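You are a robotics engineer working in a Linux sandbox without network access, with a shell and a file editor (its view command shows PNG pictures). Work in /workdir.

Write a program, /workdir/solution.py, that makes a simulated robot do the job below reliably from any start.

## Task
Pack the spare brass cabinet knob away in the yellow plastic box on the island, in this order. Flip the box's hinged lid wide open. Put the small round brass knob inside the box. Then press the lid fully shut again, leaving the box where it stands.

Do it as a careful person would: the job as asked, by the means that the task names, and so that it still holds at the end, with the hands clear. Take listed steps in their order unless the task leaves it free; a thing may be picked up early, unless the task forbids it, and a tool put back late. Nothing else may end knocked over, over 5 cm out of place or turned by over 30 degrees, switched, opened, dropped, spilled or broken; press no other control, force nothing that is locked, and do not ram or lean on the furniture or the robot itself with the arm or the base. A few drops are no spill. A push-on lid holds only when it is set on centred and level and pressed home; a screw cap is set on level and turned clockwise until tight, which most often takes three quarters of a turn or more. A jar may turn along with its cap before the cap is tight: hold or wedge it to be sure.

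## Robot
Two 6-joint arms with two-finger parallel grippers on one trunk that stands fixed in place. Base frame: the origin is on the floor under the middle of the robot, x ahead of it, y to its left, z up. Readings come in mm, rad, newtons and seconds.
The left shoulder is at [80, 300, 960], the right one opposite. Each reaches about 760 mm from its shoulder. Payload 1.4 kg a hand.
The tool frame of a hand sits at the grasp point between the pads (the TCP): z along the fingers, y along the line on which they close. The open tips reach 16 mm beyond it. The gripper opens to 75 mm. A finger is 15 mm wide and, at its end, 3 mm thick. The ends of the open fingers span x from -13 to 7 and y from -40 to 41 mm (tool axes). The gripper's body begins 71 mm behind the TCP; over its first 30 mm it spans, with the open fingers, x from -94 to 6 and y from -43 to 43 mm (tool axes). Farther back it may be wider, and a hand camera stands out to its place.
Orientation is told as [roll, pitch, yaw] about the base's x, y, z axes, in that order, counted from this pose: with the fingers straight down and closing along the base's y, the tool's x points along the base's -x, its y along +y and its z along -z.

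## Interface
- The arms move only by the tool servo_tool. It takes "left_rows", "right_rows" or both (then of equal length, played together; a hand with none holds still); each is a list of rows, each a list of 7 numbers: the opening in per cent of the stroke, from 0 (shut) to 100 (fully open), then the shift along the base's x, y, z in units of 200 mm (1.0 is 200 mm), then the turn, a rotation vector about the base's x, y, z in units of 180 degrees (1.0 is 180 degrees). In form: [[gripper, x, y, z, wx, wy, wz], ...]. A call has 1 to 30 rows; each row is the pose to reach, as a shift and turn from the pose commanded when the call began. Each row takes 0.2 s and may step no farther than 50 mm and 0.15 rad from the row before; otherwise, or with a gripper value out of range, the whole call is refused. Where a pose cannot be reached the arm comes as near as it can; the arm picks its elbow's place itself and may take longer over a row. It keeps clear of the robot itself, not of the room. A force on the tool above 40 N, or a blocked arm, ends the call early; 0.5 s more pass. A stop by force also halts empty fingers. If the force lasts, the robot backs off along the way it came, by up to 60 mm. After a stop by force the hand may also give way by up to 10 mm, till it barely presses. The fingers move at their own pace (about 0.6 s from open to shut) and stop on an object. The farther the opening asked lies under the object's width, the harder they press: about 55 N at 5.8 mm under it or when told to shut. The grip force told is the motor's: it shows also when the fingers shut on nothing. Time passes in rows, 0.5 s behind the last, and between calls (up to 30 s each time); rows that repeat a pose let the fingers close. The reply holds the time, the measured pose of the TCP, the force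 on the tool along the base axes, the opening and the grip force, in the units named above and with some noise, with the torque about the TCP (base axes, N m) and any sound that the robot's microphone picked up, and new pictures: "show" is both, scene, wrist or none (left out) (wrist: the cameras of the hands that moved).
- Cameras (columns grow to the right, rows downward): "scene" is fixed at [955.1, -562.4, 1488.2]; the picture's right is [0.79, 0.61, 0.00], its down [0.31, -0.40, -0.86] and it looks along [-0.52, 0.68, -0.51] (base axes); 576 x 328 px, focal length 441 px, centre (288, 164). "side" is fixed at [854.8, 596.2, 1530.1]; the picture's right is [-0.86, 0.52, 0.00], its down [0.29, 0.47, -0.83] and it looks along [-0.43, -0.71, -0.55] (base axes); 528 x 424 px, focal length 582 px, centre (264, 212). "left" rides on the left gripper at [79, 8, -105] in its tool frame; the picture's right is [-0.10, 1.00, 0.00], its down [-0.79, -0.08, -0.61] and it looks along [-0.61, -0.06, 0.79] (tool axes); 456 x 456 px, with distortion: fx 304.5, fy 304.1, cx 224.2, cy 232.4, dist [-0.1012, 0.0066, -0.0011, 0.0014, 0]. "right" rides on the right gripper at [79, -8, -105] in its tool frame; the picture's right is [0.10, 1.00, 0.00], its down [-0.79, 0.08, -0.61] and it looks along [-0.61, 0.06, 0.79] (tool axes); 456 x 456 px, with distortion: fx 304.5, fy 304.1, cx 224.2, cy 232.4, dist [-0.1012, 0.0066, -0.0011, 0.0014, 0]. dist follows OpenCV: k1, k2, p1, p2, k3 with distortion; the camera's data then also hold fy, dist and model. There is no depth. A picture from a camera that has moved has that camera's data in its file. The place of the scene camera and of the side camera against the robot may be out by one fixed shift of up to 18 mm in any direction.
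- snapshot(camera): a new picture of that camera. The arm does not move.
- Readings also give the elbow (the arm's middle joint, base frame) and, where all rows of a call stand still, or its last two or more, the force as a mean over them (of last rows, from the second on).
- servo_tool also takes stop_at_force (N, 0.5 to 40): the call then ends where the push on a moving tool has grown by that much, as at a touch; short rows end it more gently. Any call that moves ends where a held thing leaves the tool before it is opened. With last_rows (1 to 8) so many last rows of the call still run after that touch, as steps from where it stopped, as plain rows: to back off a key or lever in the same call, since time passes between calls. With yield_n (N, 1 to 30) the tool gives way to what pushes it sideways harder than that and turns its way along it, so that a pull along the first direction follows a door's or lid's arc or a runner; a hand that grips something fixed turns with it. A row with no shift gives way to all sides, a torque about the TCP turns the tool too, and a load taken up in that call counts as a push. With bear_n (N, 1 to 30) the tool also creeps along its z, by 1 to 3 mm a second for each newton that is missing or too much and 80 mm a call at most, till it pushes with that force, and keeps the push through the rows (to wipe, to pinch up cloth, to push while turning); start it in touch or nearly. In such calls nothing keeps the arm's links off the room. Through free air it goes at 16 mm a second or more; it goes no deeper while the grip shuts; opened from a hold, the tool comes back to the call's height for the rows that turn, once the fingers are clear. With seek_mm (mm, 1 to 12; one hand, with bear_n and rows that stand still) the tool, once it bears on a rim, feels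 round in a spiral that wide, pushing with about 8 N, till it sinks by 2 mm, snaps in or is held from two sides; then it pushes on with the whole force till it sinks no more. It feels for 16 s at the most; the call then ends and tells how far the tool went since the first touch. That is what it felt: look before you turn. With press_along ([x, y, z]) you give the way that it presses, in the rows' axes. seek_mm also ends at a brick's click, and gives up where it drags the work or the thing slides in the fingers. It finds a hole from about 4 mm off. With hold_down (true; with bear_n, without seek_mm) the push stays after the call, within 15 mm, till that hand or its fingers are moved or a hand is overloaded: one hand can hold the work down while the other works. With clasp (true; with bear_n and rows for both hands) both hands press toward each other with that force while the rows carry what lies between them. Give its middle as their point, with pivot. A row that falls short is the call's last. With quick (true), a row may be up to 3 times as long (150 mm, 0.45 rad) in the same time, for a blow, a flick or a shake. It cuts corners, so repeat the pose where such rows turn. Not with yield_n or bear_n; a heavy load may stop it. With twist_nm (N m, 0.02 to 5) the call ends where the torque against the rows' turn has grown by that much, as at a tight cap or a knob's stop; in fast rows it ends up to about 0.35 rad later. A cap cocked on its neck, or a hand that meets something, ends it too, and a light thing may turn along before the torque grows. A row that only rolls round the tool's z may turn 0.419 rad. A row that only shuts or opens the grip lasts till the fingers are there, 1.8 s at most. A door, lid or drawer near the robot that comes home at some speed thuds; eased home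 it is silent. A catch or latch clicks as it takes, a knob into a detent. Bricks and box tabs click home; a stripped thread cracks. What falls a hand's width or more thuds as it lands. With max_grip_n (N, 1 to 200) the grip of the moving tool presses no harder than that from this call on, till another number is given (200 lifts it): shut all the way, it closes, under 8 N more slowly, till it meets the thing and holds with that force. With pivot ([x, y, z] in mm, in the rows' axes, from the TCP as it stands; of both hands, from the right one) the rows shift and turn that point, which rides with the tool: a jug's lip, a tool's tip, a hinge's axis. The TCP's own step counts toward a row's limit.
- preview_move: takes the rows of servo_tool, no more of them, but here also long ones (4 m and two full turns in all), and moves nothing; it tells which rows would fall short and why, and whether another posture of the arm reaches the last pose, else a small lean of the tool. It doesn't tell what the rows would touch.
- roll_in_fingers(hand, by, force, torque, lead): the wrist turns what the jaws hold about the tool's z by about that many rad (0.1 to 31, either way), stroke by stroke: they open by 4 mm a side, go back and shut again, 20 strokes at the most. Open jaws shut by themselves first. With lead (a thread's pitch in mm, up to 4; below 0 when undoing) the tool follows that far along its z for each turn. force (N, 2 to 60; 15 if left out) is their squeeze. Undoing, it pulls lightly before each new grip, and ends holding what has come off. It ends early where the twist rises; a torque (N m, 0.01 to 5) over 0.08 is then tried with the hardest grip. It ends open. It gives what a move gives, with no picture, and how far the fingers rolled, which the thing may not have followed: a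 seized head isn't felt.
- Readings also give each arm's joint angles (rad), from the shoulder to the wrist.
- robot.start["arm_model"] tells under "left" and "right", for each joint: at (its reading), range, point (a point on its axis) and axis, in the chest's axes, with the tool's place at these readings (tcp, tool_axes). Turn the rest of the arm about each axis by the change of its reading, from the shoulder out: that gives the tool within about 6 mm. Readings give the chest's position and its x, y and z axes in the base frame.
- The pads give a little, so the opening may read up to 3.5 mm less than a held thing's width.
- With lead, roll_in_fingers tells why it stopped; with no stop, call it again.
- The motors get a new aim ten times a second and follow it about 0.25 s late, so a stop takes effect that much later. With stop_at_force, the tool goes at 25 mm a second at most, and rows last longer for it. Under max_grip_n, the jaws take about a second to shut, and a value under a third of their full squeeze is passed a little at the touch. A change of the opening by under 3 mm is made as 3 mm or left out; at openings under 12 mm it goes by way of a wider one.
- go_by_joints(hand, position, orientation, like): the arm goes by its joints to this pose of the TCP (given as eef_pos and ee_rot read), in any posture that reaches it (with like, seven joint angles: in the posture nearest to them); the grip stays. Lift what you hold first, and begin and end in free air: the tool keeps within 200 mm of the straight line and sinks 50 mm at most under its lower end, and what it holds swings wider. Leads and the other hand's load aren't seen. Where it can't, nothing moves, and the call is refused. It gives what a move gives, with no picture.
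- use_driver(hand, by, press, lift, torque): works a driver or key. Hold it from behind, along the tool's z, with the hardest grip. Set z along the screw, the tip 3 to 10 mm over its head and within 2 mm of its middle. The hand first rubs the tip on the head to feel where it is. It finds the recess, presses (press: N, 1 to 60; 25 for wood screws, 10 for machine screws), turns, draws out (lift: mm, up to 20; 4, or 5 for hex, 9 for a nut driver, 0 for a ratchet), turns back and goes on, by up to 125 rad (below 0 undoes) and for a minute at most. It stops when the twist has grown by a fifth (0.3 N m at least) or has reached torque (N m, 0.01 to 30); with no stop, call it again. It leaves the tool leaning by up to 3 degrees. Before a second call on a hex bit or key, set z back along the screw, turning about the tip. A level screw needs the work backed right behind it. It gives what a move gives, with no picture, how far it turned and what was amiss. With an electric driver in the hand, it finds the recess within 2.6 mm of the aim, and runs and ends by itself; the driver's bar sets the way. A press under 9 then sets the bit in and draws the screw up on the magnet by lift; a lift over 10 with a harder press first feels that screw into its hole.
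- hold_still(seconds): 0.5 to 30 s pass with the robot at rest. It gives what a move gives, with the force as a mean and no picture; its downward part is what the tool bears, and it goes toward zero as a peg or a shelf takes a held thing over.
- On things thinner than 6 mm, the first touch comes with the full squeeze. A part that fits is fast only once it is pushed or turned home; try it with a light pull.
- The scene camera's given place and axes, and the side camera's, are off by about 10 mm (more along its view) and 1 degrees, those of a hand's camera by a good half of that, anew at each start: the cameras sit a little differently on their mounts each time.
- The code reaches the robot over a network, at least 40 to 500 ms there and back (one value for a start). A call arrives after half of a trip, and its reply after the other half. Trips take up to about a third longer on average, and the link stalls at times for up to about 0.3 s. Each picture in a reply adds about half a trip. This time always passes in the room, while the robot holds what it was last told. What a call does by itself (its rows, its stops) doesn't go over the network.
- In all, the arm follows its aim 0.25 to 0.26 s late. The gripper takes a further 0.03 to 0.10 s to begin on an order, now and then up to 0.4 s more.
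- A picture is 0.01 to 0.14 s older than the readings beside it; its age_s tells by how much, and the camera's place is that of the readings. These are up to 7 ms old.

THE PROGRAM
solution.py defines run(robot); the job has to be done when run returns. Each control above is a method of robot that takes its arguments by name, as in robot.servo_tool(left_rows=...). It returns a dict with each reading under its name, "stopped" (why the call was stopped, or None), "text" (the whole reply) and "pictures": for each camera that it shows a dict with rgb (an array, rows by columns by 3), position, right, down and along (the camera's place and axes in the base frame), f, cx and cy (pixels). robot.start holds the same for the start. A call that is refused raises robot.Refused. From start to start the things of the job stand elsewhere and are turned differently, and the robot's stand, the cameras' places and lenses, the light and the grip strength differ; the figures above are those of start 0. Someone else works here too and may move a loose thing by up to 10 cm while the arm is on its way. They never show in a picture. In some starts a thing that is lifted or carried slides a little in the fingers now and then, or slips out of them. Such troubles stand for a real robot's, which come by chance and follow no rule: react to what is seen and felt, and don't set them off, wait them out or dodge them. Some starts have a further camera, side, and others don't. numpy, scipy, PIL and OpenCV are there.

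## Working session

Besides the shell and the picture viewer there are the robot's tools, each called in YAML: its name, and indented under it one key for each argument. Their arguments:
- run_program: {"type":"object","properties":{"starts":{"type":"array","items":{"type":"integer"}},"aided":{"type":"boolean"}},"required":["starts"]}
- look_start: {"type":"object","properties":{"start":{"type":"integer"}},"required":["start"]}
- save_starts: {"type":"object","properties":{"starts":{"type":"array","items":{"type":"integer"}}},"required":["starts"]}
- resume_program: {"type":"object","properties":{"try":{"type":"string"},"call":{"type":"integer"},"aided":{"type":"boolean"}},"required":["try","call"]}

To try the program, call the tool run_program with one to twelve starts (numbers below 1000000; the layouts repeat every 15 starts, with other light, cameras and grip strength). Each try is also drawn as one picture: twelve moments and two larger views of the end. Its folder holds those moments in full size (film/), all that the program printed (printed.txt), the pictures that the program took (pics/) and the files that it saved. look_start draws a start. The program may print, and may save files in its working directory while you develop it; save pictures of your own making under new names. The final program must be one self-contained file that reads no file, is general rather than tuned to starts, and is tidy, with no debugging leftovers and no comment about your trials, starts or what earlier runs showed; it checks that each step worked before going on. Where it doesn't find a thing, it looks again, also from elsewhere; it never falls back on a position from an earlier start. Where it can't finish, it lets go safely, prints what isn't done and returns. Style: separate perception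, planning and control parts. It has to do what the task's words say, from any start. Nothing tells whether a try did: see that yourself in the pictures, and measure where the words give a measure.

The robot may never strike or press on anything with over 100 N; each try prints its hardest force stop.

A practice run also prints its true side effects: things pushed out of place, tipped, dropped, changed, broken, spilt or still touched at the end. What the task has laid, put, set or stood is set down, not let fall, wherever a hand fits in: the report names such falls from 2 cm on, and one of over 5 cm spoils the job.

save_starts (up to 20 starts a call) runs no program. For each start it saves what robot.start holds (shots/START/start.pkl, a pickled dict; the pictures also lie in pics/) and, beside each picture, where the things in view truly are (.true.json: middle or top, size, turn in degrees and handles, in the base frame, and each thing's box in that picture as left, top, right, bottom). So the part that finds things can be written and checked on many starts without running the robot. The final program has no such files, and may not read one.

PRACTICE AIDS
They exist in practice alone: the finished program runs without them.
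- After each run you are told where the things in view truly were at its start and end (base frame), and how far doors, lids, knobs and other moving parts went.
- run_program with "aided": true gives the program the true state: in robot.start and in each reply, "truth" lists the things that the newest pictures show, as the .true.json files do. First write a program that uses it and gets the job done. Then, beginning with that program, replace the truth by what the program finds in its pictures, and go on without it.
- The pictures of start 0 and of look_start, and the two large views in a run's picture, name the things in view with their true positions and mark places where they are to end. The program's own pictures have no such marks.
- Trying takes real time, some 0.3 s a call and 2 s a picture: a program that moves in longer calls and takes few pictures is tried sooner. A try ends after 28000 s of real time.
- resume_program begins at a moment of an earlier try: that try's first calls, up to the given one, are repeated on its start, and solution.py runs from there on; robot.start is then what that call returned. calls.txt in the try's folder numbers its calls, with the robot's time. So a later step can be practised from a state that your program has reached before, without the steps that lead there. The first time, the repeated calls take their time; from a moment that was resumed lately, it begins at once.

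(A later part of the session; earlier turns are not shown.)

run_program:
  starts: [140,141,142,143,144,145,146,147,148,149,150,151]

```text
start 140: the program ran to its end; ended at 250 s after 101 calls; force stops 0; side effects: none; picture: runs/086_start140/film.png
truly, at the start (base frame, mm): lunch box lid middle [535.0, 6.0, 957.0], turned to -0.0 degrees (shut 0.0, open 105.0); brass cabinet knob middle [534.0, -195.0, 903.0], turned -131.0 degrees; lunch box middle [536.0, 8.0, 911.0], turned -32.0 degrees
truly, at the end (base frame, mm): lunch box lid middle [535.0, 6.0, 957.0], turned to -0.0 degrees (shut 0.0, open 105.0); brass cabinet knob middle [507.0, 21.0, 907.0], turned -117.0 degrees; lunch box middle [536.0, 9.0, 912.0], turned -27.0 degrees; shelf edge with loose banding middle [760.0, 350.0, 899.0], turned 90.0 degrees
truly, parts that move: lunch box lid turns from 0 (shut) to 105 (open) degrees: -0 at the start, -0 to 105 on the way, -0 at the end
Done: the knob is in the box and the lid is latched.

start 141: the program ran to its end; ended at 241 s after 95 calls; force stops 0; side effects: none; picture: runs/086_start141/film.png
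truly, at the start (base frame, mm): lunch box lid middle [514.0, 68.0, 957.0], turned to -0.0 degrees (shut 0.0, open 105.0); brass cabinet knob middle [486.0, -128.0, 903.0], turned 54.0 degrees; lunch box middle [515.0, 65.0, 911.0], turned -163.0 degrees; shelf edge with loose banding middle [710.0, 300.0, 899.0], turned 90.0 degrees; undrilled drawer front middle [740.0, -370.0, 899.0], turned 88.0 degrees
truly, at the end (base frame, mm): lunch box lid middle [509.0, 70.0, 957.0], turned to -0.0 degrees (shut 0.0, open 105.0); brass cabinet knob middle [523.0, 72.0, 907.0], turned -23.0 degrees; lunch box middle [509.0, 67.0, 912.0], turned -164.0 degrees; shelf edge with loose banding middle [710.0, 300.0, 899.0], turned 90.0 degrees; undrilled drawer front middle [740.0, -370.0, 899.0], turned 88.0 degrees
truly, parts that move: lunch box lid turns from 0 (shut) to 105 (open) degrees: -0 at the start, -0 to 105 on the way, -0 at the end
Done: the knob is in the box and the lid is latched.

start 142: the program ran to its end; ended at 252 s after 116 calls; force stops 0; side effects: none; picture: runs/086_start142/film.png
truly, at the start (base frame, mm): lunch box lid middle [620.0, 90.0, 957.0], turned to -0.0 degrees (shut 0.0, open 105.0); brass cabinet knob middle [512.0, -326.0, 903.0], turned -98.0 degrees; lunch box middle [622.0, 88.0, 911.0], turned -129.0 degrees; shelf edge with loose banding middle [810.0, 250.0, 899.0], turned 90.0 degrees
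truly, at the end (base frame, mm): lunch box lid middle [624.0, 86.0, 957.0], turned to -0.0 degrees (shut 0.0, open 105.0); brass cabinet knob middle [631.0, 83.0, 907.0], turned -46.0 degrees; lunch box middle [626.0, 85.0, 912.0], turned -129.0 degrees
truly, parts that move: lunch box lid turns from 0 (shut) to 105 (open) degrees: -0 at the start, -0 to 105 on the way, -0 at the end
Done: the knob is in the box and the lid is latched.

start 143: the program ran to its end; ended at 320 s after 120 calls; force stops 0; side effects: none; picture: runs/086_start143/film.png
truly, at the start (base frame, mm): lunch box lid middle [455.0, -11.0, 957.0], turned to -0.0 degrees (shut 0.0, open 105.0); brass cabinet knob middle [513.0, -233.0, 903.0], turned 25.0 degrees; lunch box middle [454.0, -8.0, 911.0], turned 21.0 degrees; shelf edge with loose banding middle [710.0, 350.0, 899.0], turned 90.0 degrees; undrilled drawer front middle [740.0, -320.0, 899.0], turned 88.0 degrees
truly, at the end (base frame, mm): lunch box lid middle [455.0, -9.0, 957.0], turned to -0.0 degrees (shut 0.0, open 105.0); brass cabinet knob middle [461.0, -1.0, 907.0], turned 55.0 degrees; lunch box middle [454.0, -7.0, 912.0], turned 21.0 degrees; shelf edge with loose banding middle [710.0, 350.0, 899.0], turned 90.0 degrees; undrilled drawer front middle [740.0, -320.0, 899.0], turned 88.0 degrees
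truly, parts that move: lunch box lid turns from 0 (shut) to 105 (open) degrees: -0 at the start, -0 to 105 on the way, -0 at the end
pack_knob: the knob has moved
Done: the knob is in the box and the lid is latched.

start 144: the program ran to its end; ended at 359 s after 153 calls; force stops 1, the hardest at 40 N; side effects: none; picture: runs/086_start144/film.png
truly, at the start (base frame, mm): lunch box lid middle [529.0, 27.0, 957.0], turned to -0.0 degrees (shut 0.0, open 105.0); brass cabinet knob middle [437.0, -201.0, 903.0], turned 1.0 degrees; lunch box middle [531.0, 29.0, 911.0], turned -53.0 degrees
truly, at the end (base frame, mm): lunch box lid middle [531.0, 29.0, 957.0], turned to -0.0 degrees (shut 0.0, open 105.0); brass cabinet knob middle [537.0, 25.0, 907.0], turned 3.0 degrees; lunch box middle [533.0, 31.0, 912.0], turned -53.0 degrees; shelf edge with loose banding middle [760.0, 350.0, 899.0], turned 90.0 degrees
truly, parts that move: lunch box lid turns from 0 (shut) to 105 (open) degrees: -0 at the start, -0 to 105 on the way, -0 at the end
shut_lid: stopped in row 9 (left hand): the force on the tool passed its limit at 40 N (the readings are from after the stop); the commanded pose is now the measured one
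Done: the knob is in the box and the lid is latched.

start 145: the program ran to its end; ended at 287 s after 118 calls; force stops 1, the hardest at 40 N; side effects: none; picture: runs/086_start145/film.png
truly, at the start (base frame, mm): lunch box lid middle [518.0, 81.0, 957.0], turned to -0.0 degrees (shut 0.0, open 105.0); brass cabinet knob middle [486.0, -77.0, 903.0], turned -112.0 degrees; lunch box middle [520.0, 82.0, 911.0], turned -65.0 degrees; shelf edge with loose banding middle [710.0, 350.0, 899.0], turned 90.0 degrees; undrilled drawer front middle [740.0, -320.0, 899.0], turned 88.0 degrees
truly, at the end (base frame, mm): lunch box lid middle [518.0, 75.0, 957.0], turned to -0.0 degrees (shut 0.0, open 105.0); lunch box middle [520.0, 76.0, 912.0], turned -60.0 degrees; shelf edge with loose banding middle [710.0, 350.0, 899.0], turned 90.0 degrees; undrilled drawer front middle [740.0, -320.0, 899.0], turned 88.0 degrees
truly, parts that move: lunch box lid turns from 0 (shut) to 105 (open) degrees: -0 at the start, -0 to 105 on the way, -0 at the end
shut_lid: stopped in row 8 (left hand): the force on the tool passed its limit at 40 N (the readings are from after the stop); the commanded pose is now the measured one
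Done: the knob is in the box and the lid is latched.

start 146: the program ran to its end; ended at 303 s after 125 calls; force stops 0; side effects: none; picture: runs/086_start146/film.png
truly, at the start (base frame, mm): lunch box lid middle [517.0, -65.0, 957.0], turned to -0.0 degrees (shut 0.0, open 105.0); brass cabinet knob middle [567.0, -279.0, 903.0], turned -124.0 degrees; lunch box middle [516.0, -68.0, 911.0], turned 165.0 degrees; shelf edge with loose banding middle [710.0, 350.0, 899.0], turned 90.0 degrees; undrilled drawer front middle [740.0, -320.0, 899.0], turned 88.0 degrees
truly, at the end (base frame, mm): lunch box lid middle [515.0, -65.0, 957.0], turned to -0.0 degrees (shut 0.0, open 105.0); brass cabinet knob middle [524.0, -68.0, 907.0], turned 152.0 degrees; lunch box middle [514.0, -67.0, 912.0], turned 165.0 degrees; shelf edge with loose banding middle [710.0, 350.0, 899.0], turned 90.0 degrees; undrilled drawer front middle [740.0, -320.0, 899.0], turned 88.0 degrees
truly, parts that move: lunch box lid turns from 0 (shut) to 105 (open) degrees: -0 at the start, -0 to 105 on the way, -0 at the end
Done: the knob is in the box and the lid is latched.

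start 147: the program ran to its end; ended at 230 s after 103 calls; force stops 0; side effects: none; picture: runs/086_start147/film.png
truly, at the start (base frame, mm): lunch box lid middle [519.0, -78.0, 957.0], turned to -0.0 degrees (shut 0.0, open 105.0); brass cabinet knob middle [451.0, -317.0, 903.0], turned 156.0 degrees; lunch box middle [519.0, -75.0, 911.0], turned 9.0 degrees; shelf edge with loose banding middle [710.0, 300.0, 899.0], turned 90.0 degrees; undrilled drawer front middle [740.0, -370.0, 899.0], turned 88.0 degrees
truly, at the end (base frame, mm): lunch box lid middle [519.0, -73.0, 957.0], turned to -0.0 degrees (shut 0.0, open 105.0); brass cabinet knob middle [495.0, -72.0, 907.0], turned 171.0 degrees; lunch box middle [519.0, -70.0, 912.0], turned 9.0 degrees; shelf edge with loose banding middle [710.0, 300.0, 899.0], turned 90.0 degrees; undrilled drawer front middle [740.0, -370.0, 899.0], turned 88.0 degrees
truly, parts that move: lunch box lid turns from 0 (shut) to 105 (open) degrees: -0 at the start, -0 to 105 on the way, -0 at the end
Done: the knob is in the box and the lid is latched.

start 148: the program ran to its end; ended at 281 s after 112 calls; force stops 0; side effects: none; picture: runs/086_start148/film.png
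truly, at the start (base frame, mm): lunch box lid middle [589.0, 83.0, 957.0], turned to -0.0 degrees (shut 0.0, open 105.0); brass cabinet knob middle [652.0, -89.0, 903.0], turned -84.0 degrees; lunch box middle [591.0, 82.0, 911.0], turned -117.0 degrees; shelf edge with loose banding middle [810.0, 350.0, 899.0], turned 90.0 degrees; undrilled drawer front middle [840.0, -320.0, 899.0], turned 88.0 degrees
truly, at the end (base frame, mm): lunch box lid middle [593.0, 83.0, 957.0], turned to -0.0 degrees (shut 0.0, open 105.0); lunch box middle [596.0, 82.0, 912.0], turned -115.0 degrees
truly, parts that move: lunch box lid turns from 0 (shut) to 105 (open) degrees: -0 at the start, -0 to 105 on the way, -0 at the end
Done: the knob is in the box and the lid is latched.

start 149: the program ran to its end; ended at 290 s after 98 calls; force stops 0; side effects: none; picture: runs/086_start149/film.png
truly, at the start (base frame, mm): lunch box lid middle [498.0, 218.0, 957.0], turned to -0.0 degrees (shut 0.0, open 105.0); brass cabinet knob middle [486.0, -21.0, 903.0], turned -25.0 degrees; lunch box middle [499.0, 220.0, 911.0], turned -31.0 degrees
truly, at the end (base frame, mm): lunch box lid middle [499.0, 218.0, 957.0], turned to -0.0 degrees (shut 0.0, open 105.0); brass cabinet knob middle [502.0, 227.0, 907.0], turned 68.0 degrees; lunch box middle [500.0, 220.0, 912.0], turned -30.0 degrees; shelf edge with loose banding middle [760.0, 400.0, 899.0], turned 90.0 degrees
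truly, parts that move: lunch box lid turns from 0 (shut) to 105 (open) degrees: -0 at the start, -0 to 105 on the way, -0 at the end
Done: the knob is in the box and the lid is latched.

start 150: the program ran to its end; ended at 340 s after 142 calls; force stops 0; side effects: none; picture: runs/086_start150/film.png
truly, at the start (base frame, mm): lunch box lid middle [599.0, 82.0, 957.0], turned to -0.0 degrees (shut 0.0, open 105.0); brass cabinet knob middle [683.0, -89.0, 903.0], turned 7.0 degrees; lunch box middle [601.0, 80.0, 911.0], turned -143.0 degrees; shelf edge with loose banding middle [810.0, 350.0, 899.0], turned 90.0 degrees; undrilled drawer front middle [840.0, -320.0, 899.0], turned 88.0 degrees
truly, at the end (base frame, mm): lunch box lid middle [602.0, 80.0, 957.0], turned to -0.0 degrees (shut 0.0, open 105.0); brass cabinet knob middle [586.0, 72.0, 907.0], turned 82.0 degrees; lunch box middle [604.0, 78.0, 912.0], turned -143.0 degrees
truly, parts that move: lunch box lid turns from 0 (shut) to 105 (open) degrees: -0 at the start, -0 to 105 on the way, -0 at the end
pack_knob: the knob has moved
Done: the knob is in the box and the lid is latched.

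start 151: the program ran to its end; ended at 240 s after 96 calls; force stops 0; side effects: none; picture: runs/086_start151/film.png
truly, at the start (base frame, mm): lunch box lid middle [487.0, 127.0, 957.0], turned to -0.0 degrees (shut 0.0, open 105.0); brass cabinet knob middle [563.0, -275.0, 903.0], turned 121.0 degrees; lunch box middle [489.0, 128.0, 911.0], turned -68.0 degrees; shelf edge with loose banding middle [710.0, 350.0, 899.0], turned 90.0 degrees; undrilled drawer front middle [740.0, -320.0, 899.0], turned 88.0 degrees
truly, at the end (base frame, mm): lunch box lid middle [488.0, 128.0, 957.0], turned to -0.0 degrees (shut 0.0, open 105.0); brass cabinet knob middle [499.0, 106.0, 907.0], turned 146.0 degrees; lunch box middle [491.0, 129.0, 912.0], turned -70.0 degrees; shelf edge with loose banding middle [710.0, 350.0, 899.0], turned 90.0 degrees; undrilled drawer front middle [740.0, -320.0, 899.0], turned 88.0 degrees
truly, parts that move: lunch box lid turns from 0 (shut) to 105 (open) degrees: -0 at the start, -0 to 105 on the way, -0 at the end
Done: the knob is in the box and the lid is latched.
```

```bash
cd /workdir; ls runs | tail -15; ls runs/086_start145 runs/086_start145/pics runs/086_start145/film; cat runs/086_start145/printed.txt; cat runs/086_start148/printed.txt; wc -l solution.py
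```

```text
085_start80
085_start82
085_start94
086_start140
086_start141
086_start142
086_start143
086_start144
086_start145
086_start146
086_start147
086_start148
086_start149
086_start150
086_start151
runs/086_start145:
calls.txt
film
film.png
pics
printed.txt
solution.py

runs/086_start145/film:
00_0s.png
01_14s.png
02_38s.png
03_58s.png
04_79s.png
05_101s.png
06_121s.png
07_152s.png
08_183s.png
09_225s.png
10_262s.png
11_287s.png

runs/086_start145/pics:
000_left.json
000_left.png
000_right.json
000_right.png
000_scene.json
000_scene.png
000_side.json
000_side.png
002_left.json
002_left.png
003_right.json
003_right.png
004_scene.json
004_scene.png
005_side.json
005_side.png
007_left.json
007_left.png
010_scene.json
010_scene.png
011_side.json
011_side.png
013_right.json
013_right.png
017_left.json
017_left.png
028_right.json
028_right.png
030_right.json
030_right.png
033_right.json
033_right.png
040_right.json
040_right.png
047_right.json
047_right.png
053_right.json
053_right.png
062_left.json
062_left.png
065_left.json
065_left.png
072_left.json
072_left.png
076_right.json
076_right.png
080_left.json
080_left.png
083_left.json
083_left.png
085_left.json
085_left.png
091_left.json
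091_left.png
096_left.json
096_left.png
101_left.json
101_left.png
110_left.json
110_left.png
113_left.json
113_left.png
121_left.json
121_left.png
133_scene.json
133_scene.png
134_side.json
134_side.png
136_left.json
136_left.png
138_left.json
138_left.png
141_scene.json
141_scene.png
142_side.json
142_side.png
144_left.json
144_left.png
shut_lid: stopped in row 8 (left hand): the force on the tool passed its limit at 40 N (the readings are from after the stop); the commanded pose is now the measured one
Done: the knob is in the box and the lid is latched.
Done: the knob is in the box and the lid is latched.
1983 solution.py
```

View /workdir/runs/086_start145/film.png

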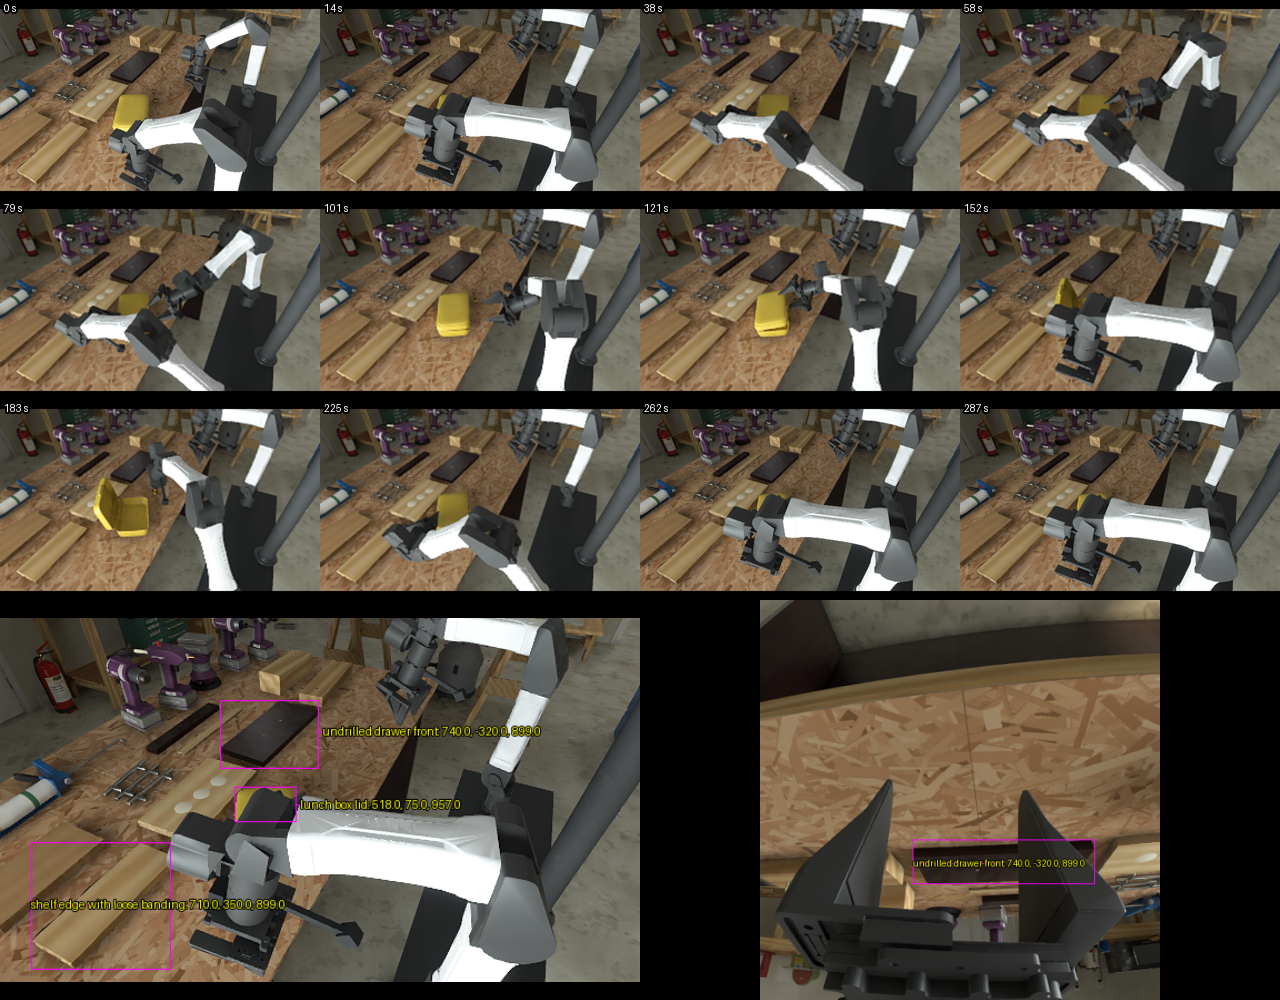

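```bash
cd /workdir; cat dev/mm.py; python3 dev/mm.py 086_start145 4 400 083_left 085_left 091_left 096_left 101_left 110_left 113_left 121_left 136_left 138_left 144_left 142_side; cp dev/m.png dev/m145.png; ls runs/086_start148/pics | grep png | tr '\n' ' '; cat runs/086_start145/calls.txt | cut -c1-150 | sed -n 78,146p
```

```text
import sys,cv2,numpy as np,glob
# mm.py run cols size name...
run,c,S=sys.argv[1],int(sys.argv[2]),int(sys.argv[3]);ims=[]
for n in sys.argv[4:]:
    f=sorted(glob.glob(f'/workdir/runs/{run}/{n}*.png') if '/' in n else glob.glob(f'/workdir/runs/{run}/pics/{n}*.png'))[0]
    im=cv2.imread(f);k=S/max(im.shape[:2]);im=cv2.resize(im,None,fx=k,fy=k,interpolation=cv2.INTER_AREA if k<1 else cv2.INTER_CUBIC)
    t=np.zeros((S,S,3),np.uint8);t[:im.shape[0],:im.shape[1]]=im[:S,:S];cv2.putText(t,f.split('/')[-1][:-4],(2,12),0,0.45,(255,0,255),1);ims.append(t)
while len(ims)%c: ims.append(0*ims[0])
cv2.imwrite('/workdir/dev/m.png',np.vstack([np.hstack(ims[i:i+c]) for i in range(0,len(ims),c)]))
000_left.png 000_right.png 000_scene.png 000_side.png 002_left.png 003_right.png 004_scene.png 005_side.png 007_left.png 011_scene.png 013_left.png 017_right.png 026_left.png 028_left.png 031_left.png 038_left.png 046_left.png 053_left.png 059_left.png 066_left.png 070_left.png 077_left.png 080_left.png 084_right.png 086_right.png 088_right.png 094_right.png 100_right.png 106_right.png 113_right.png 116_right.png 123_left.png 135_left.png 137_scene.png 138_side.png 140_left.png 78 182.7 s servo_tool
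79 191.2 s servo_tool
80 191.4 s snapshot
81 194.0 s servo_tool
82 195.2 s servo_tool
83 196.6 s servo_tool
84 197.9 s servo_tool
85 199.4 s servo_tool
86 201.0 s servo_tool
87 202.8 s servo_tool
88 203.0 s snapshot
89 211.3 s servo_tool
90 211.4 s snapshot
91 219.3 s servo_tool
92 224.8 s servo_tool
93 227.4 s servo_tool
94 234.4 s servo_tool
95 237.1 s servo_tool
96 237.2 s snapshot
97 240.6 s servo_tool
98 242.6 s servo_tool
99 246.7 s servo_tool
100 250.7 s servo_tool
101 252.9 s servo_tool
102 255.1 s servo_tool
103 259.1 s servo_tool
104 260.0 s go_by_joints
105 261.2 s servo_tool
106 262.1 s go_by_joints
107 262.2 s snapshot
108 262.5 s snapshot
109 266.0 s servo_tool
110 266.1 s snapshot
111 272.3 s servo_tool
112 272.4 s snapshot
113 279.3 s servo_tool
114 279.4 s snapshot
115 279.7 s snapshot
116 283.2 s servo_tool
117 283.3 s snapshot
118 286.9 s servo_tool
```

View /workdir/dev/m145.png

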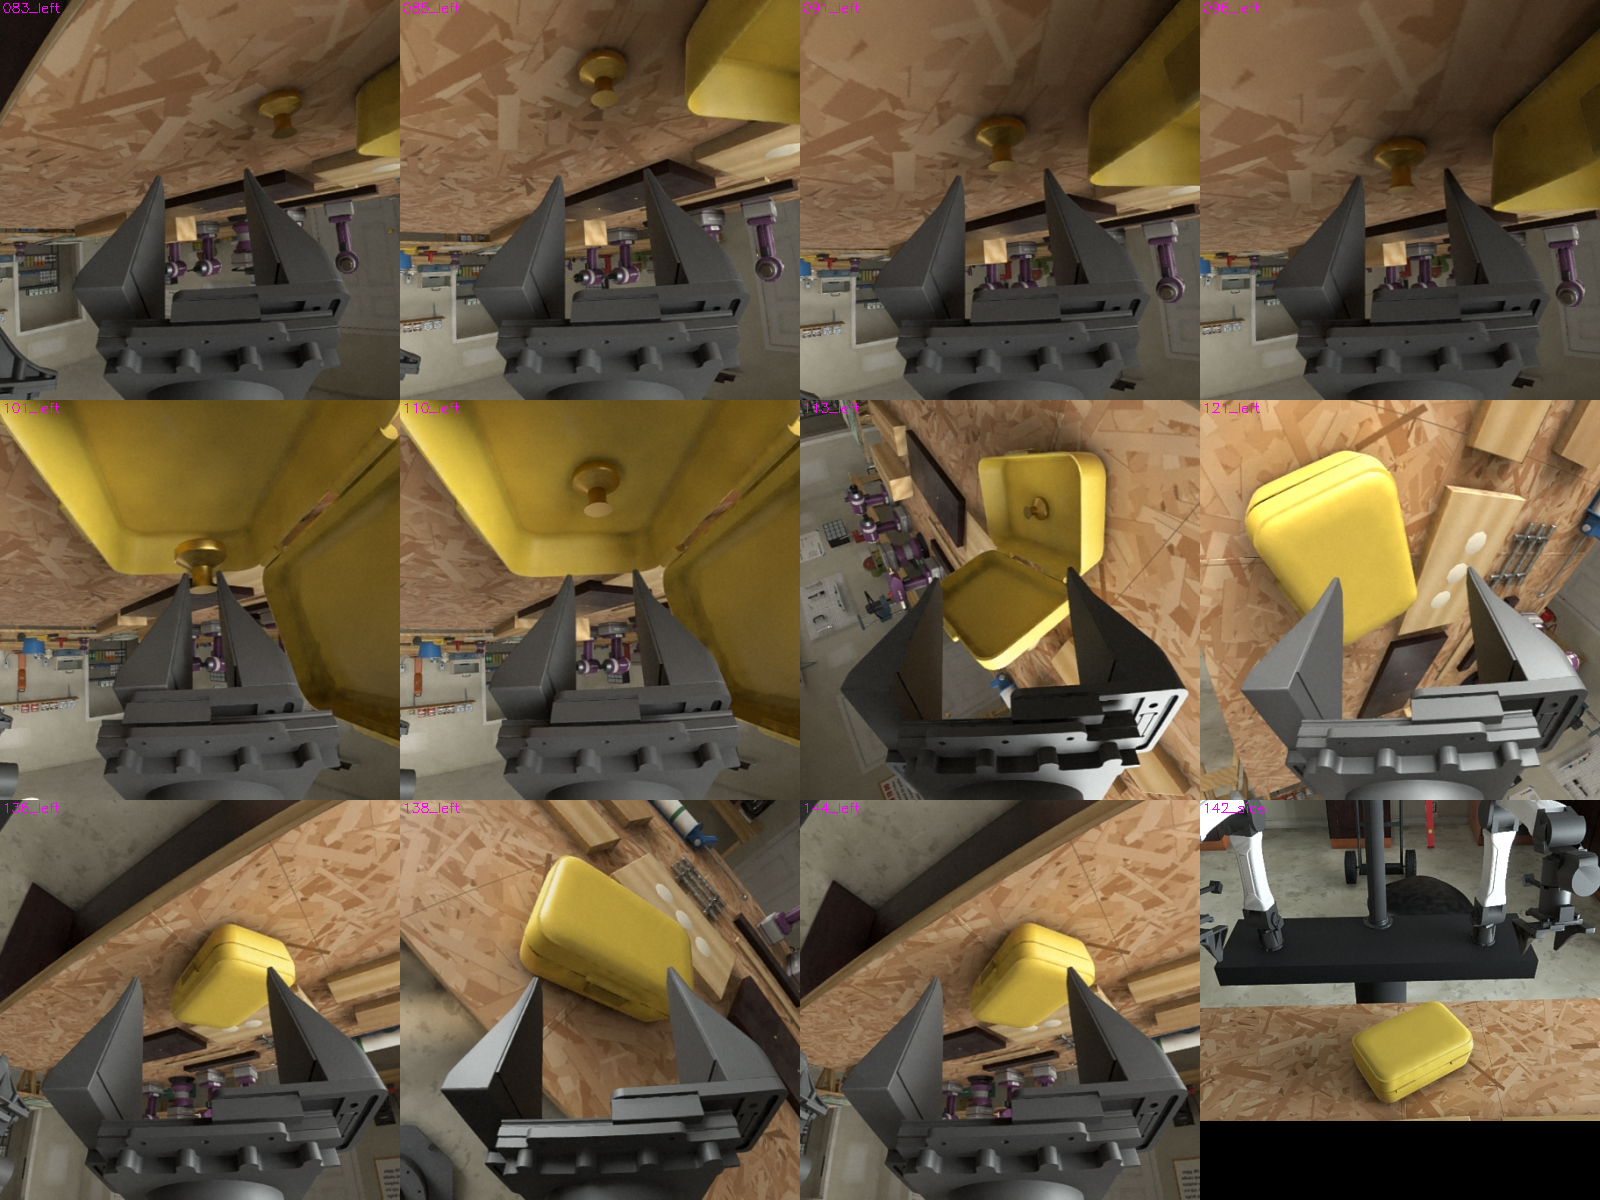

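```bash
cd /workdir; python3 dev/mm.py 086_start148 4 400 084_right 094_right 100_right 106_right 113_right 116_right 123_left 135_left 137_scene 138_side 140_left; cp dev/m.png dev/m148.png
```

```text
(no output)
```

View /workdir/dev/m148.png

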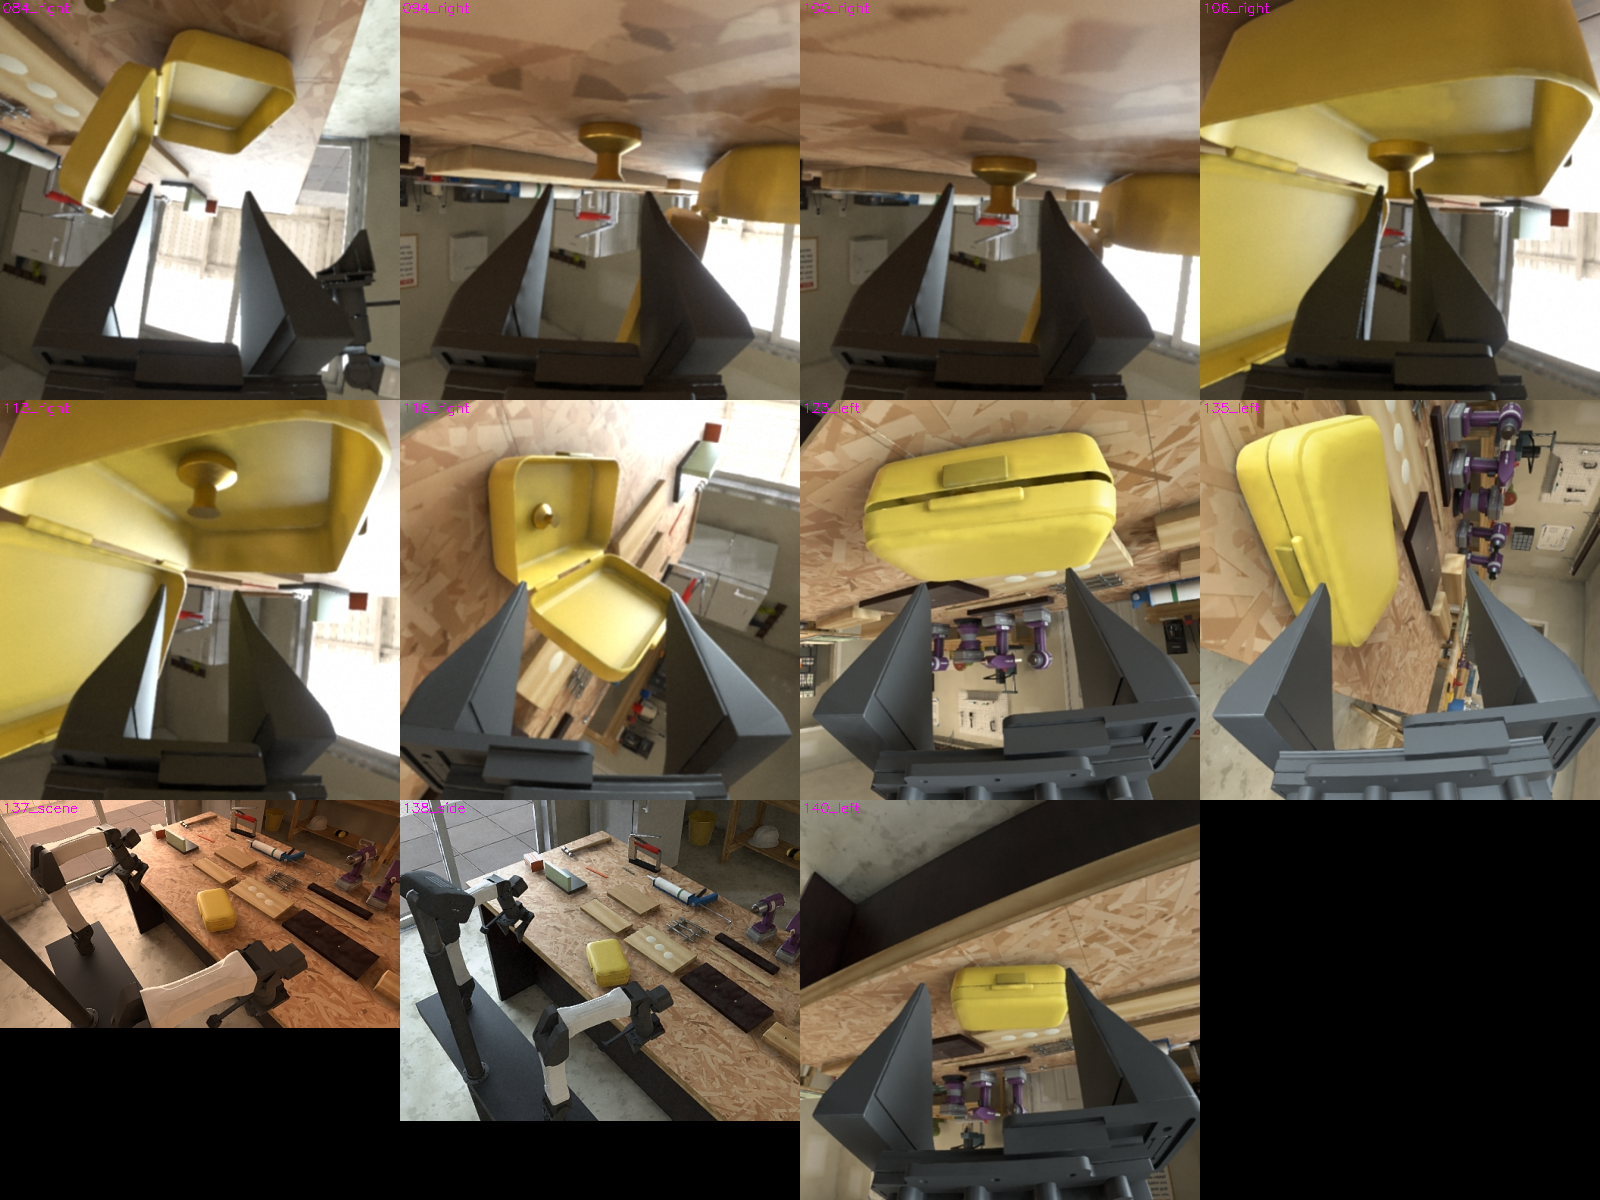

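run_program:
  starts: [152,153,154,5155,5156,5157,5158,5159,5160,5161,5162,5163]
  aided: false

```text
start 152: the program ran to its end; ended at 273 s after 115 calls; force stops 0; side effects: none; picture: runs/087_start152/film.png
truly, at the start (base frame, mm): lunch box lid middle [510.0, 93.0, 957.0], turned to -0.0 degrees (shut 0.0, open 105.0); brass cabinet knob middle [580.0, -242.0, 903.0], turned 169.0 degrees; lunch box middle [510.0, 90.0, 911.0], turned -178.0 degrees; shelf edge with loose banding middle [710.0, 250.0, 899.0], turned 90.0 degrees
truly, at the end (base frame, mm): lunch box lid middle [512.0, 88.0, 957.0], turned to -0.0 degrees (shut 0.0, open 105.0); brass cabinet knob middle [516.0, 85.0, 907.0], turned 162.0 degrees; lunch box middle [512.0, 85.0, 912.0], turned 180.0 degrees; shelf edge with loose banding middle [710.0, 250.0, 899.0], turned 90.0 degrees; undrilled drawer front middle [740.0, -420.0, 899.0], turned 88.0 degrees
truly, parts that move: lunch box lid turns from 0 (shut) to 105 (open) degrees: -0 at the start, -0 to 105 on the way, -0 at the end
Done: the knob is in the box and the lid is latched.

start 153: the program ran to its end; ended at 278 s after 103 calls; force stops 0; side effects: none; picture: runs/087_start153/film.png
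truly, at the start (base frame, mm): lunch box lid middle [493.0, 148.0, 957.0], turned to -0.0 degrees (shut 0.0, open 105.0); brass cabinet knob middle [545.0, -100.0, 903.0], turned 18.0 degrees; lunch box middle [493.0, 145.0, 911.0], turned 173.0 degrees; shelf edge with loose banding middle [710.0, 350.0, 899.0], turned 90.0 degrees; undrilled drawer front middle [740.0, -320.0, 899.0], turned 88.0 degrees
truly, at the end (base frame, mm): lunch box lid middle [492.0, 146.0, 957.0], turned to -0.0 degrees (shut 0.0, open 105.0); brass cabinet knob middle [490.0, 142.0, 907.0], turned 38.0 degrees; lunch box middle [491.0, 143.0, 912.0], turned 174.0 degrees; shelf edge with loose banding middle [710.0, 350.0, 899.0], turned 90.0 degrees; undrilled drawer front middle [740.0, -320.0, 899.0], turned 88.0 degrees
truly, parts that move: lunch box lid turns from 0 (shut) to 105 (open) degrees: -0 at the start, -0 to 105 on the way, -0 at the end
Done: the knob is in the box and the lid is latched.

start 154: the program ran to its end; ended at 242 s after 118 calls; force stops 0; side effects: none; picture: runs/087_start154/film.png
truly, at the start (base frame, mm): lunch box lid middle [440.0, -27.0, 957.0], turned to -0.0 degrees (shut 0.0, open 105.0); brass cabinet knob middle [570.0, -206.0, 903.0], turned 2.0 degrees; lunch box middle [440.0, -30.0, 911.0], turned 170.0 degrees; shelf edge with loose banding middle [710.0, 350.0, 899.0], turned 90.0 degrees; undrilled drawer front middle [740.0, -320.0, 899.0], turned 88.0 degrees
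truly, at the end (base frame, mm): lunch box lid middle [435.0, -27.0, 957.0], turned to -0.0 degrees (shut 0.0, open 105.0); brass cabinet knob middle [435.0, -34.0, 907.0], turned -45.0 degrees; lunch box middle [435.0, -30.0, 912.0], turned 169.0 degrees; shelf edge with loose banding middle [710.0, 350.0, 899.0], turned 90.0 degrees; undrilled drawer front middle [740.0, -320.0, 899.0], turned 88.0 degrees
truly, parts that move: lunch box lid turns from 0 (shut) to 105 (open) degrees: -0 at the start, -0 to 105 on the way, -0 at the end; right pull hole mark slides from 0 (shut) to 18 (open) mm: 0 at the start, 0 to 0 on the way, 0 at the end
Done: the knob is in the box and the lid is latched.

start 5155: the program ran to its end; ended at 316 s after 114 calls; force stops 1, the hardest at 40 N; side effects: none; picture: runs/087_start5155/film.png
truly, at the start (base frame, mm): lunch box lid middle [518.0, 81.0, 957.0], turned to -0.0 degrees (shut 0.0, open 105.0); brass cabinet knob middle [486.0, -77.0, 903.0], turned -112.0 degrees; lunch box middle [520.0, 82.0, 911.0], turned -65.0 degrees; shelf edge with loose banding middle [710.0, 350.0, 899.0], turned 90.0 degrees; undrilled drawer front middle [740.0, -320.0, 899.0], turned 88.0 degrees
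truly, at the end (base frame, mm): lunch box lid middle [517.0, 86.0, 957.0], turned to -0.0 degrees (shut 0.0, open 105.0); brass cabinet knob middle [484.0, 124.0, 907.0], turned -118.0 degrees; lunch box middle [519.0, 87.0, 912.0], turned -65.0 degrees; shelf edge with loose banding middle [710.0, 350.0, 899.0], turned 90.0 degrees; undrilled drawer front middle [740.0, -320.0, 899.0], turned 88.0 degrees
truly, parts that move: lunch box lid turns from 0 (shut) to 105 (open) degrees: -0 at the start, -0 to 105 on the way, -0 at the end
open_lid: stopped in row 17 (right hand): the force on the tool passed its limit at 40 N (the readings are from after the stop); the commanded pose is now the measured one
Done: the knob is in the box and the lid is latched.

start 5156: the program ran to its end; ended at 288 s after 130 calls; force stops 0; side effects: none; picture: runs/087_start5156/film.png
truly, at the start (base frame, mm): lunch box lid middle [517.0, -65.0, 957.0], turned to -0.0 degrees (shut 0.0, open 105.0); brass cabinet knob middle [567.0, -279.0, 903.0], turned -124.0 degrees; lunch box middle [516.0, -68.0, 911.0], turned 165.0 degrees; shelf edge with loose banding middle [710.0, 350.0, 899.0], turned 90.0 degrees; undrilled drawer front middle [740.0, -320.0, 899.0], turned 88.0 degrees
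truly, at the end (base frame, mm): lunch box lid middle [516.0, -68.0, 957.0], turned to -0.0 degrees (shut 0.0, open 105.0); lunch box middle [515.0, -70.0, 912.0], turned 165.0 degrees; shelf edge with loose banding middle [710.0, 350.0, 899.0], turned 90.0 degrees; undrilled drawer front middle [740.0, -320.0, 899.0], turned 88.0 degrees
truly, parts that move: lunch box lid turns from 0 (shut) to 105 (open) degrees: -0 at the start, -0 to 105 on the way, -0 at the end
open_lid: stopped in row 6 (right hand): the held thing left the tool; the commanded pose is now the measured one
Done: the knob is in the box and the lid is latched.

start 5157: the program ran to its end; ended at 246 s after 101 calls; force stops 0; side effects: none; picture: runs/087_start5157/film.png
truly, at the start (base frame, mm): lunch box lid middle [519.0, -78.0, 957.0], turned to -0.0 degrees (shut 0.0, open 105.0); brass cabinet knob middle [451.0, -317.0, 903.0], turned 156.0 degrees; lunch box middle [519.0, -75.0, 911.0], turned 9.0 degrees; shelf edge with loose banding middle [710.0, 300.0, 899.0], turned 90.0 degrees; undrilled drawer front middle [740.0, -370.0, 899.0], turned 88.0 degrees
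truly, at the end (base frame, mm): lunch box lid middle [520.0, -74.0, 957.0], turned to -0.0 degrees (shut 0.0, open 105.0); brass cabinet knob middle [495.0, -71.0, 907.0], turned -158.0 degrees; lunch box middle [519.0, -71.0, 912.0], turned 9.0 degrees; shelf edge with loose banding middle [710.0, 300.0, 899.0], turned 90.0 degrees; undrilled drawer front middle [740.0, -370.0, 899.0], turned 88.0 degrees
truly, parts that move: lunch box lid turns from 0 (shut) to 105 (open) degrees: -0 at the start, -0 to 105 on the way, -0 at the end
Done: the knob is in the box and the lid is latched.

start 5158: the program ran to its end; ended at 239 s after 93 calls; force stops 0; side effects: none; picture: runs/087_start5158/film.png
truly, at the start (base frame, mm): lunch box lid middle [589.0, 83.0, 957.0], turned to -0.0 degrees (shut 0.0, open 105.0); brass cabinet knob middle [652.0, -89.0, 903.0], turned -84.0 degrees; lunch box middle [591.0, 82.0, 911.0], turned -117.0 degrees; shelf edge with loose banding middle [810.0, 350.0, 899.0], turned 90.0 degrees; undrilled drawer front middle [840.0, -320.0, 899.0], turned 88.0 degrees
truly, at the end (base frame, mm): lunch box lid middle [592.0, 83.0, 957.0], turned to -0.0 degrees (shut 0.0, open 105.0); brass cabinet knob middle [588.0, 59.0, 907.0], turned -91.0 degrees; lunch box middle [594.0, 81.0, 912.0], turned -117.0 degrees
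truly, parts that move: lunch box lid turns from 0 (shut) to 105 (open) degrees: -0 at the start, -0 to 105 on the way, -0 at the end
Done: the knob is in the box and the lid is latched.

start 5159: the program ran to its end; ended at 319 s after 119 calls; force stops 0; side effects: none; picture: runs/087_start5159/film.png
truly, at the start (base frame, mm): lunch box lid middle [498.0, 218.0, 957.0], turned to -0.0 degrees (shut 0.0, open 105.0); brass cabinet knob middle [486.0, -21.0, 903.0], turned -25.0 degrees; lunch box middle [499.0, 220.0, 911.0], turned -31.0 degrees
truly, at the end (base frame, mm): lunch box lid middle [499.0, 219.0, 957.0], turned to -0.0 degrees (shut 0.0, open 105.0); brass cabinet knob middle [503.0, 230.0, 907.0], turned 102.0 degrees; lunch box middle [500.0, 222.0, 912.0], turned -29.0 degrees; shelf edge with loose banding middle [760.0, 400.0, 899.0], turned 90.0 degrees
truly, parts that move: lunch box lid turns from 0 (shut) to 105 (open) degrees: -0 at the start, -0 to 105 on the way, -0 at the end
open_lid: stopped in row 4 (left hand): the held thing left the tool; the commanded pose is now the measured one
Done: the knob is in the box and the lid is latched.

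start 5160: the program ran to its end; ended at 363 s after 162 calls; force stops 0; side effects: none; picture: runs/087_start5160/film.png
truly, at the start (base frame, mm): lunch box lid middle [599.0, 82.0, 957.0], turned to -0.0 degrees (shut 0.0, open 105.0); brass cabinet knob middle [683.0, -89.0, 903.0], turned 7.0 degrees; lunch box middle [601.0, 80.0, 911.0], turned -143.0 degrees; shelf edge with loose banding middle [810.0, 350.0, 899.0], turned 90.0 degrees; undrilled drawer front middle [840.0, -320.0, 899.0], turned 88.0 degrees
truly, at the end (base frame, mm): lunch box lid middle [602.0, 79.0, 957.0], turned to -0.0 degrees (shut 0.0, open 105.0); brass cabinet knob middle [592.0, 73.0, 907.0], turned 50.0 degrees; lunch box middle [604.0, 77.0, 912.0], turned -142.0 degrees
truly, parts that move: lunch box lid turns from 0 (shut) to 105 (open) degrees: -0 at the start, -0 to 105 on the way, -0 at the end
pack_knob: stopped in row 6 (right hand): the held thing left the tool; the commanded pose is now the measured one
Done: the knob is in the box and the lid is latched.

start 5161: the program ran to its end; ended at 291 s after 120 calls; force stops 0; side effects: none; picture: runs/087_start5161/film.png
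truly, at the start (base frame, mm): lunch box lid middle [487.0, 127.0, 957.0], turned to -0.0 degrees (shut 0.0, open 105.0); brass cabinet knob middle [563.0, -275.0, 903.0], turned 121.0 degrees; lunch box middle [489.0, 128.0, 911.0], turned -68.0 degrees; shelf edge with loose banding middle [710.0, 350.0, 899.0], turned 90.0 degrees; undrilled drawer front middle [740.0, -320.0, 899.0], turned 88.0 degrees
truly, at the end (base frame, mm): lunch box lid middle [488.0, 128.0, 957.0], turned to -0.0 degrees (shut 0.0, open 105.0); brass cabinet knob middle [504.0, 106.0, 907.0], turned 162.0 degrees; lunch box middle [490.0, 129.0, 912.0], turned -69.0 degrees; shelf edge with loose banding middle [710.0, 350.0, 899.0], turned 90.0 degrees; undrilled drawer front middle [740.0, -320.0, 899.0], turned 88.0 degrees
truly, parts that move: lunch box lid turns from 0 (shut) to 105 (open) degrees: -0 at the start, -0 to 105 on the way, -0 at the end
pack_knob: the knob has moved
Done: the knob is in the box and the lid is latched.

start 5162: the program ran to its end; ended at 216 s after 102 calls; force stops 0; side effects: none; picture: runs/087_start5162/film.png
truly, at the start (base frame, mm): lunch box lid middle [510.0, 93.0, 957.0], turned to -0.0 degrees (shut 0.0, open 105.0); brass cabinet knob middle [580.0, -242.0, 903.0], turned 169.0 degrees; lunch box middle [510.0, 90.0, 911.0], turned -178.0 degrees; shelf edge with loose banding middle [710.0, 250.0, 899.0], turned 90.0 degrees; undrilled drawer front middle [740.0, -420.0, 899.0], turned 88.0 degrees
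truly, at the end (base frame, mm): lunch box lid middle [511.0, 91.0, 957.0], turned to -0.0 degrees (shut 0.0, open 105.0); brass cabinet knob middle [492.0, 87.0, 907.0], turned -172.0 degrees; lunch box middle [511.0, 88.0, 912.0], turned -179.0 degrees; shelf edge with loose banding middle [710.0, 250.0, 899.0], turned 90.0 degrees; undrilled drawer front middle [740.0, -420.0, 899.0], turned 88.0 degrees
truly, parts that move: lunch box lid turns from 0 (shut) to 105 (open) degrees: -0 at the start, -0 to 105 on the way, -0 at the end
Done: the knob is in the box and the lid is latched.

start 5163: the program ran to its end; ended at 254 s after 104 calls; force stops 0; side effects: none; picture: runs/087_start5163/film.png
truly, at the start (base frame, mm): lunch box lid middle [493.0, 148.0, 957.0], turned to -0.0 degrees (shut 0.0, open 105.0); brass cabinet knob middle [545.0, -100.0, 903.0], turned 18.0 degrees; lunch box middle [493.0, 145.0, 911.0], turned 173.0 degrees; shelf edge with loose banding middle [710.0, 350.0, 899.0], turned 90.0 degrees; undrilled drawer front middle [740.0, -320.0, 899.0], turned 88.0 degrees
truly, at the end (base frame, mm): lunch box lid middle [493.0, 145.0, 957.0], turned to -0.0 degrees (shut 0.0, open 105.0); brass cabinet knob middle [498.0, 142.0, 907.0], turned 39.0 degrees; lunch box middle [492.0, 142.0, 912.0], turned 173.0 degrees; shelf edge with loose banding middle [710.0, 350.0, 899.0], turned 90.0 degrees; undrilled drawer front middle [740.0, -320.0, 899.0], turned 88.0 degrees
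truly, parts that move: lunch box lid turns from 0 (shut) to 105 (open) degrees: -0 at the start, -0 to 105 on the way, -0 at the end
Done: the knob is in the box and the lid is latched.
```

```bash
cd /workdir; for s in 5155 5156 5159 5160; do echo $s; ls runs/087_start$s/pics | grep png | sed 's/.png//' | tr '\n' ' '; echo; done
```

```text
5155
000_left 000_right 000_scene 000_side 002_left 003_right 004_scene 006_left 009_left 012_scene 014_right 018_left 028_right 030_right 036_right 044_right 051_right 062_scene 064_left 067_left 069_left 072_left 079_left 083_right 087_left 090_left 092_left 097_left 099_left 104_left 113_left 117_left 124_left 135_left 139_scene 141_left 
5156
000_left 000_right 000_scene 000_side 002_left 003_right 004_scene 005_side 007_right 010_scene 012_right 015_right 024_left 027_left 033_left 040_left 047_left 055_left 062_left 074_scene 075_side 078_right 082_left 084_left 089_left 096_left 100_right 102_right 105_right 107_right 109_right 112_right 116_right 122_right 130_right 134_right 141_right 152_left 155_scene 156_side 158_right 
5159
000_left 000_right 000_scene 000_side 002_left 003_right 004_scene 006_left 009_left 012_scene 014_right 018_left 036_scene 038_left 041_left 045_left 056_right 058_right 060_right 068_right 073_right 080_left 082_left 089_left 093_right 097_left 099_left 102_left 106_left 112_left 118_left 124_left 127_left 134_left 141_left 143_scene 145_left 
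5160
000_left 000_right 000_scene 000_side 002_left 003_right 004_scene 006_left 009_left 013_scene 015_right 018_right 021_right 023_right 029_right 035_right 039_right 042_right 055_right 058_right 069_left 071_left 073_left 080_left 085_left 092_left 094_left 101_left 106_right 108_right 111_right 113_right 118_right 122_right 131_scene 133_left 135_scene 137_right 139_right 141_right 144_right 147_right 152_right 158_right 167_right 171_right 178_left 186_left 190_scene 192_left 
```

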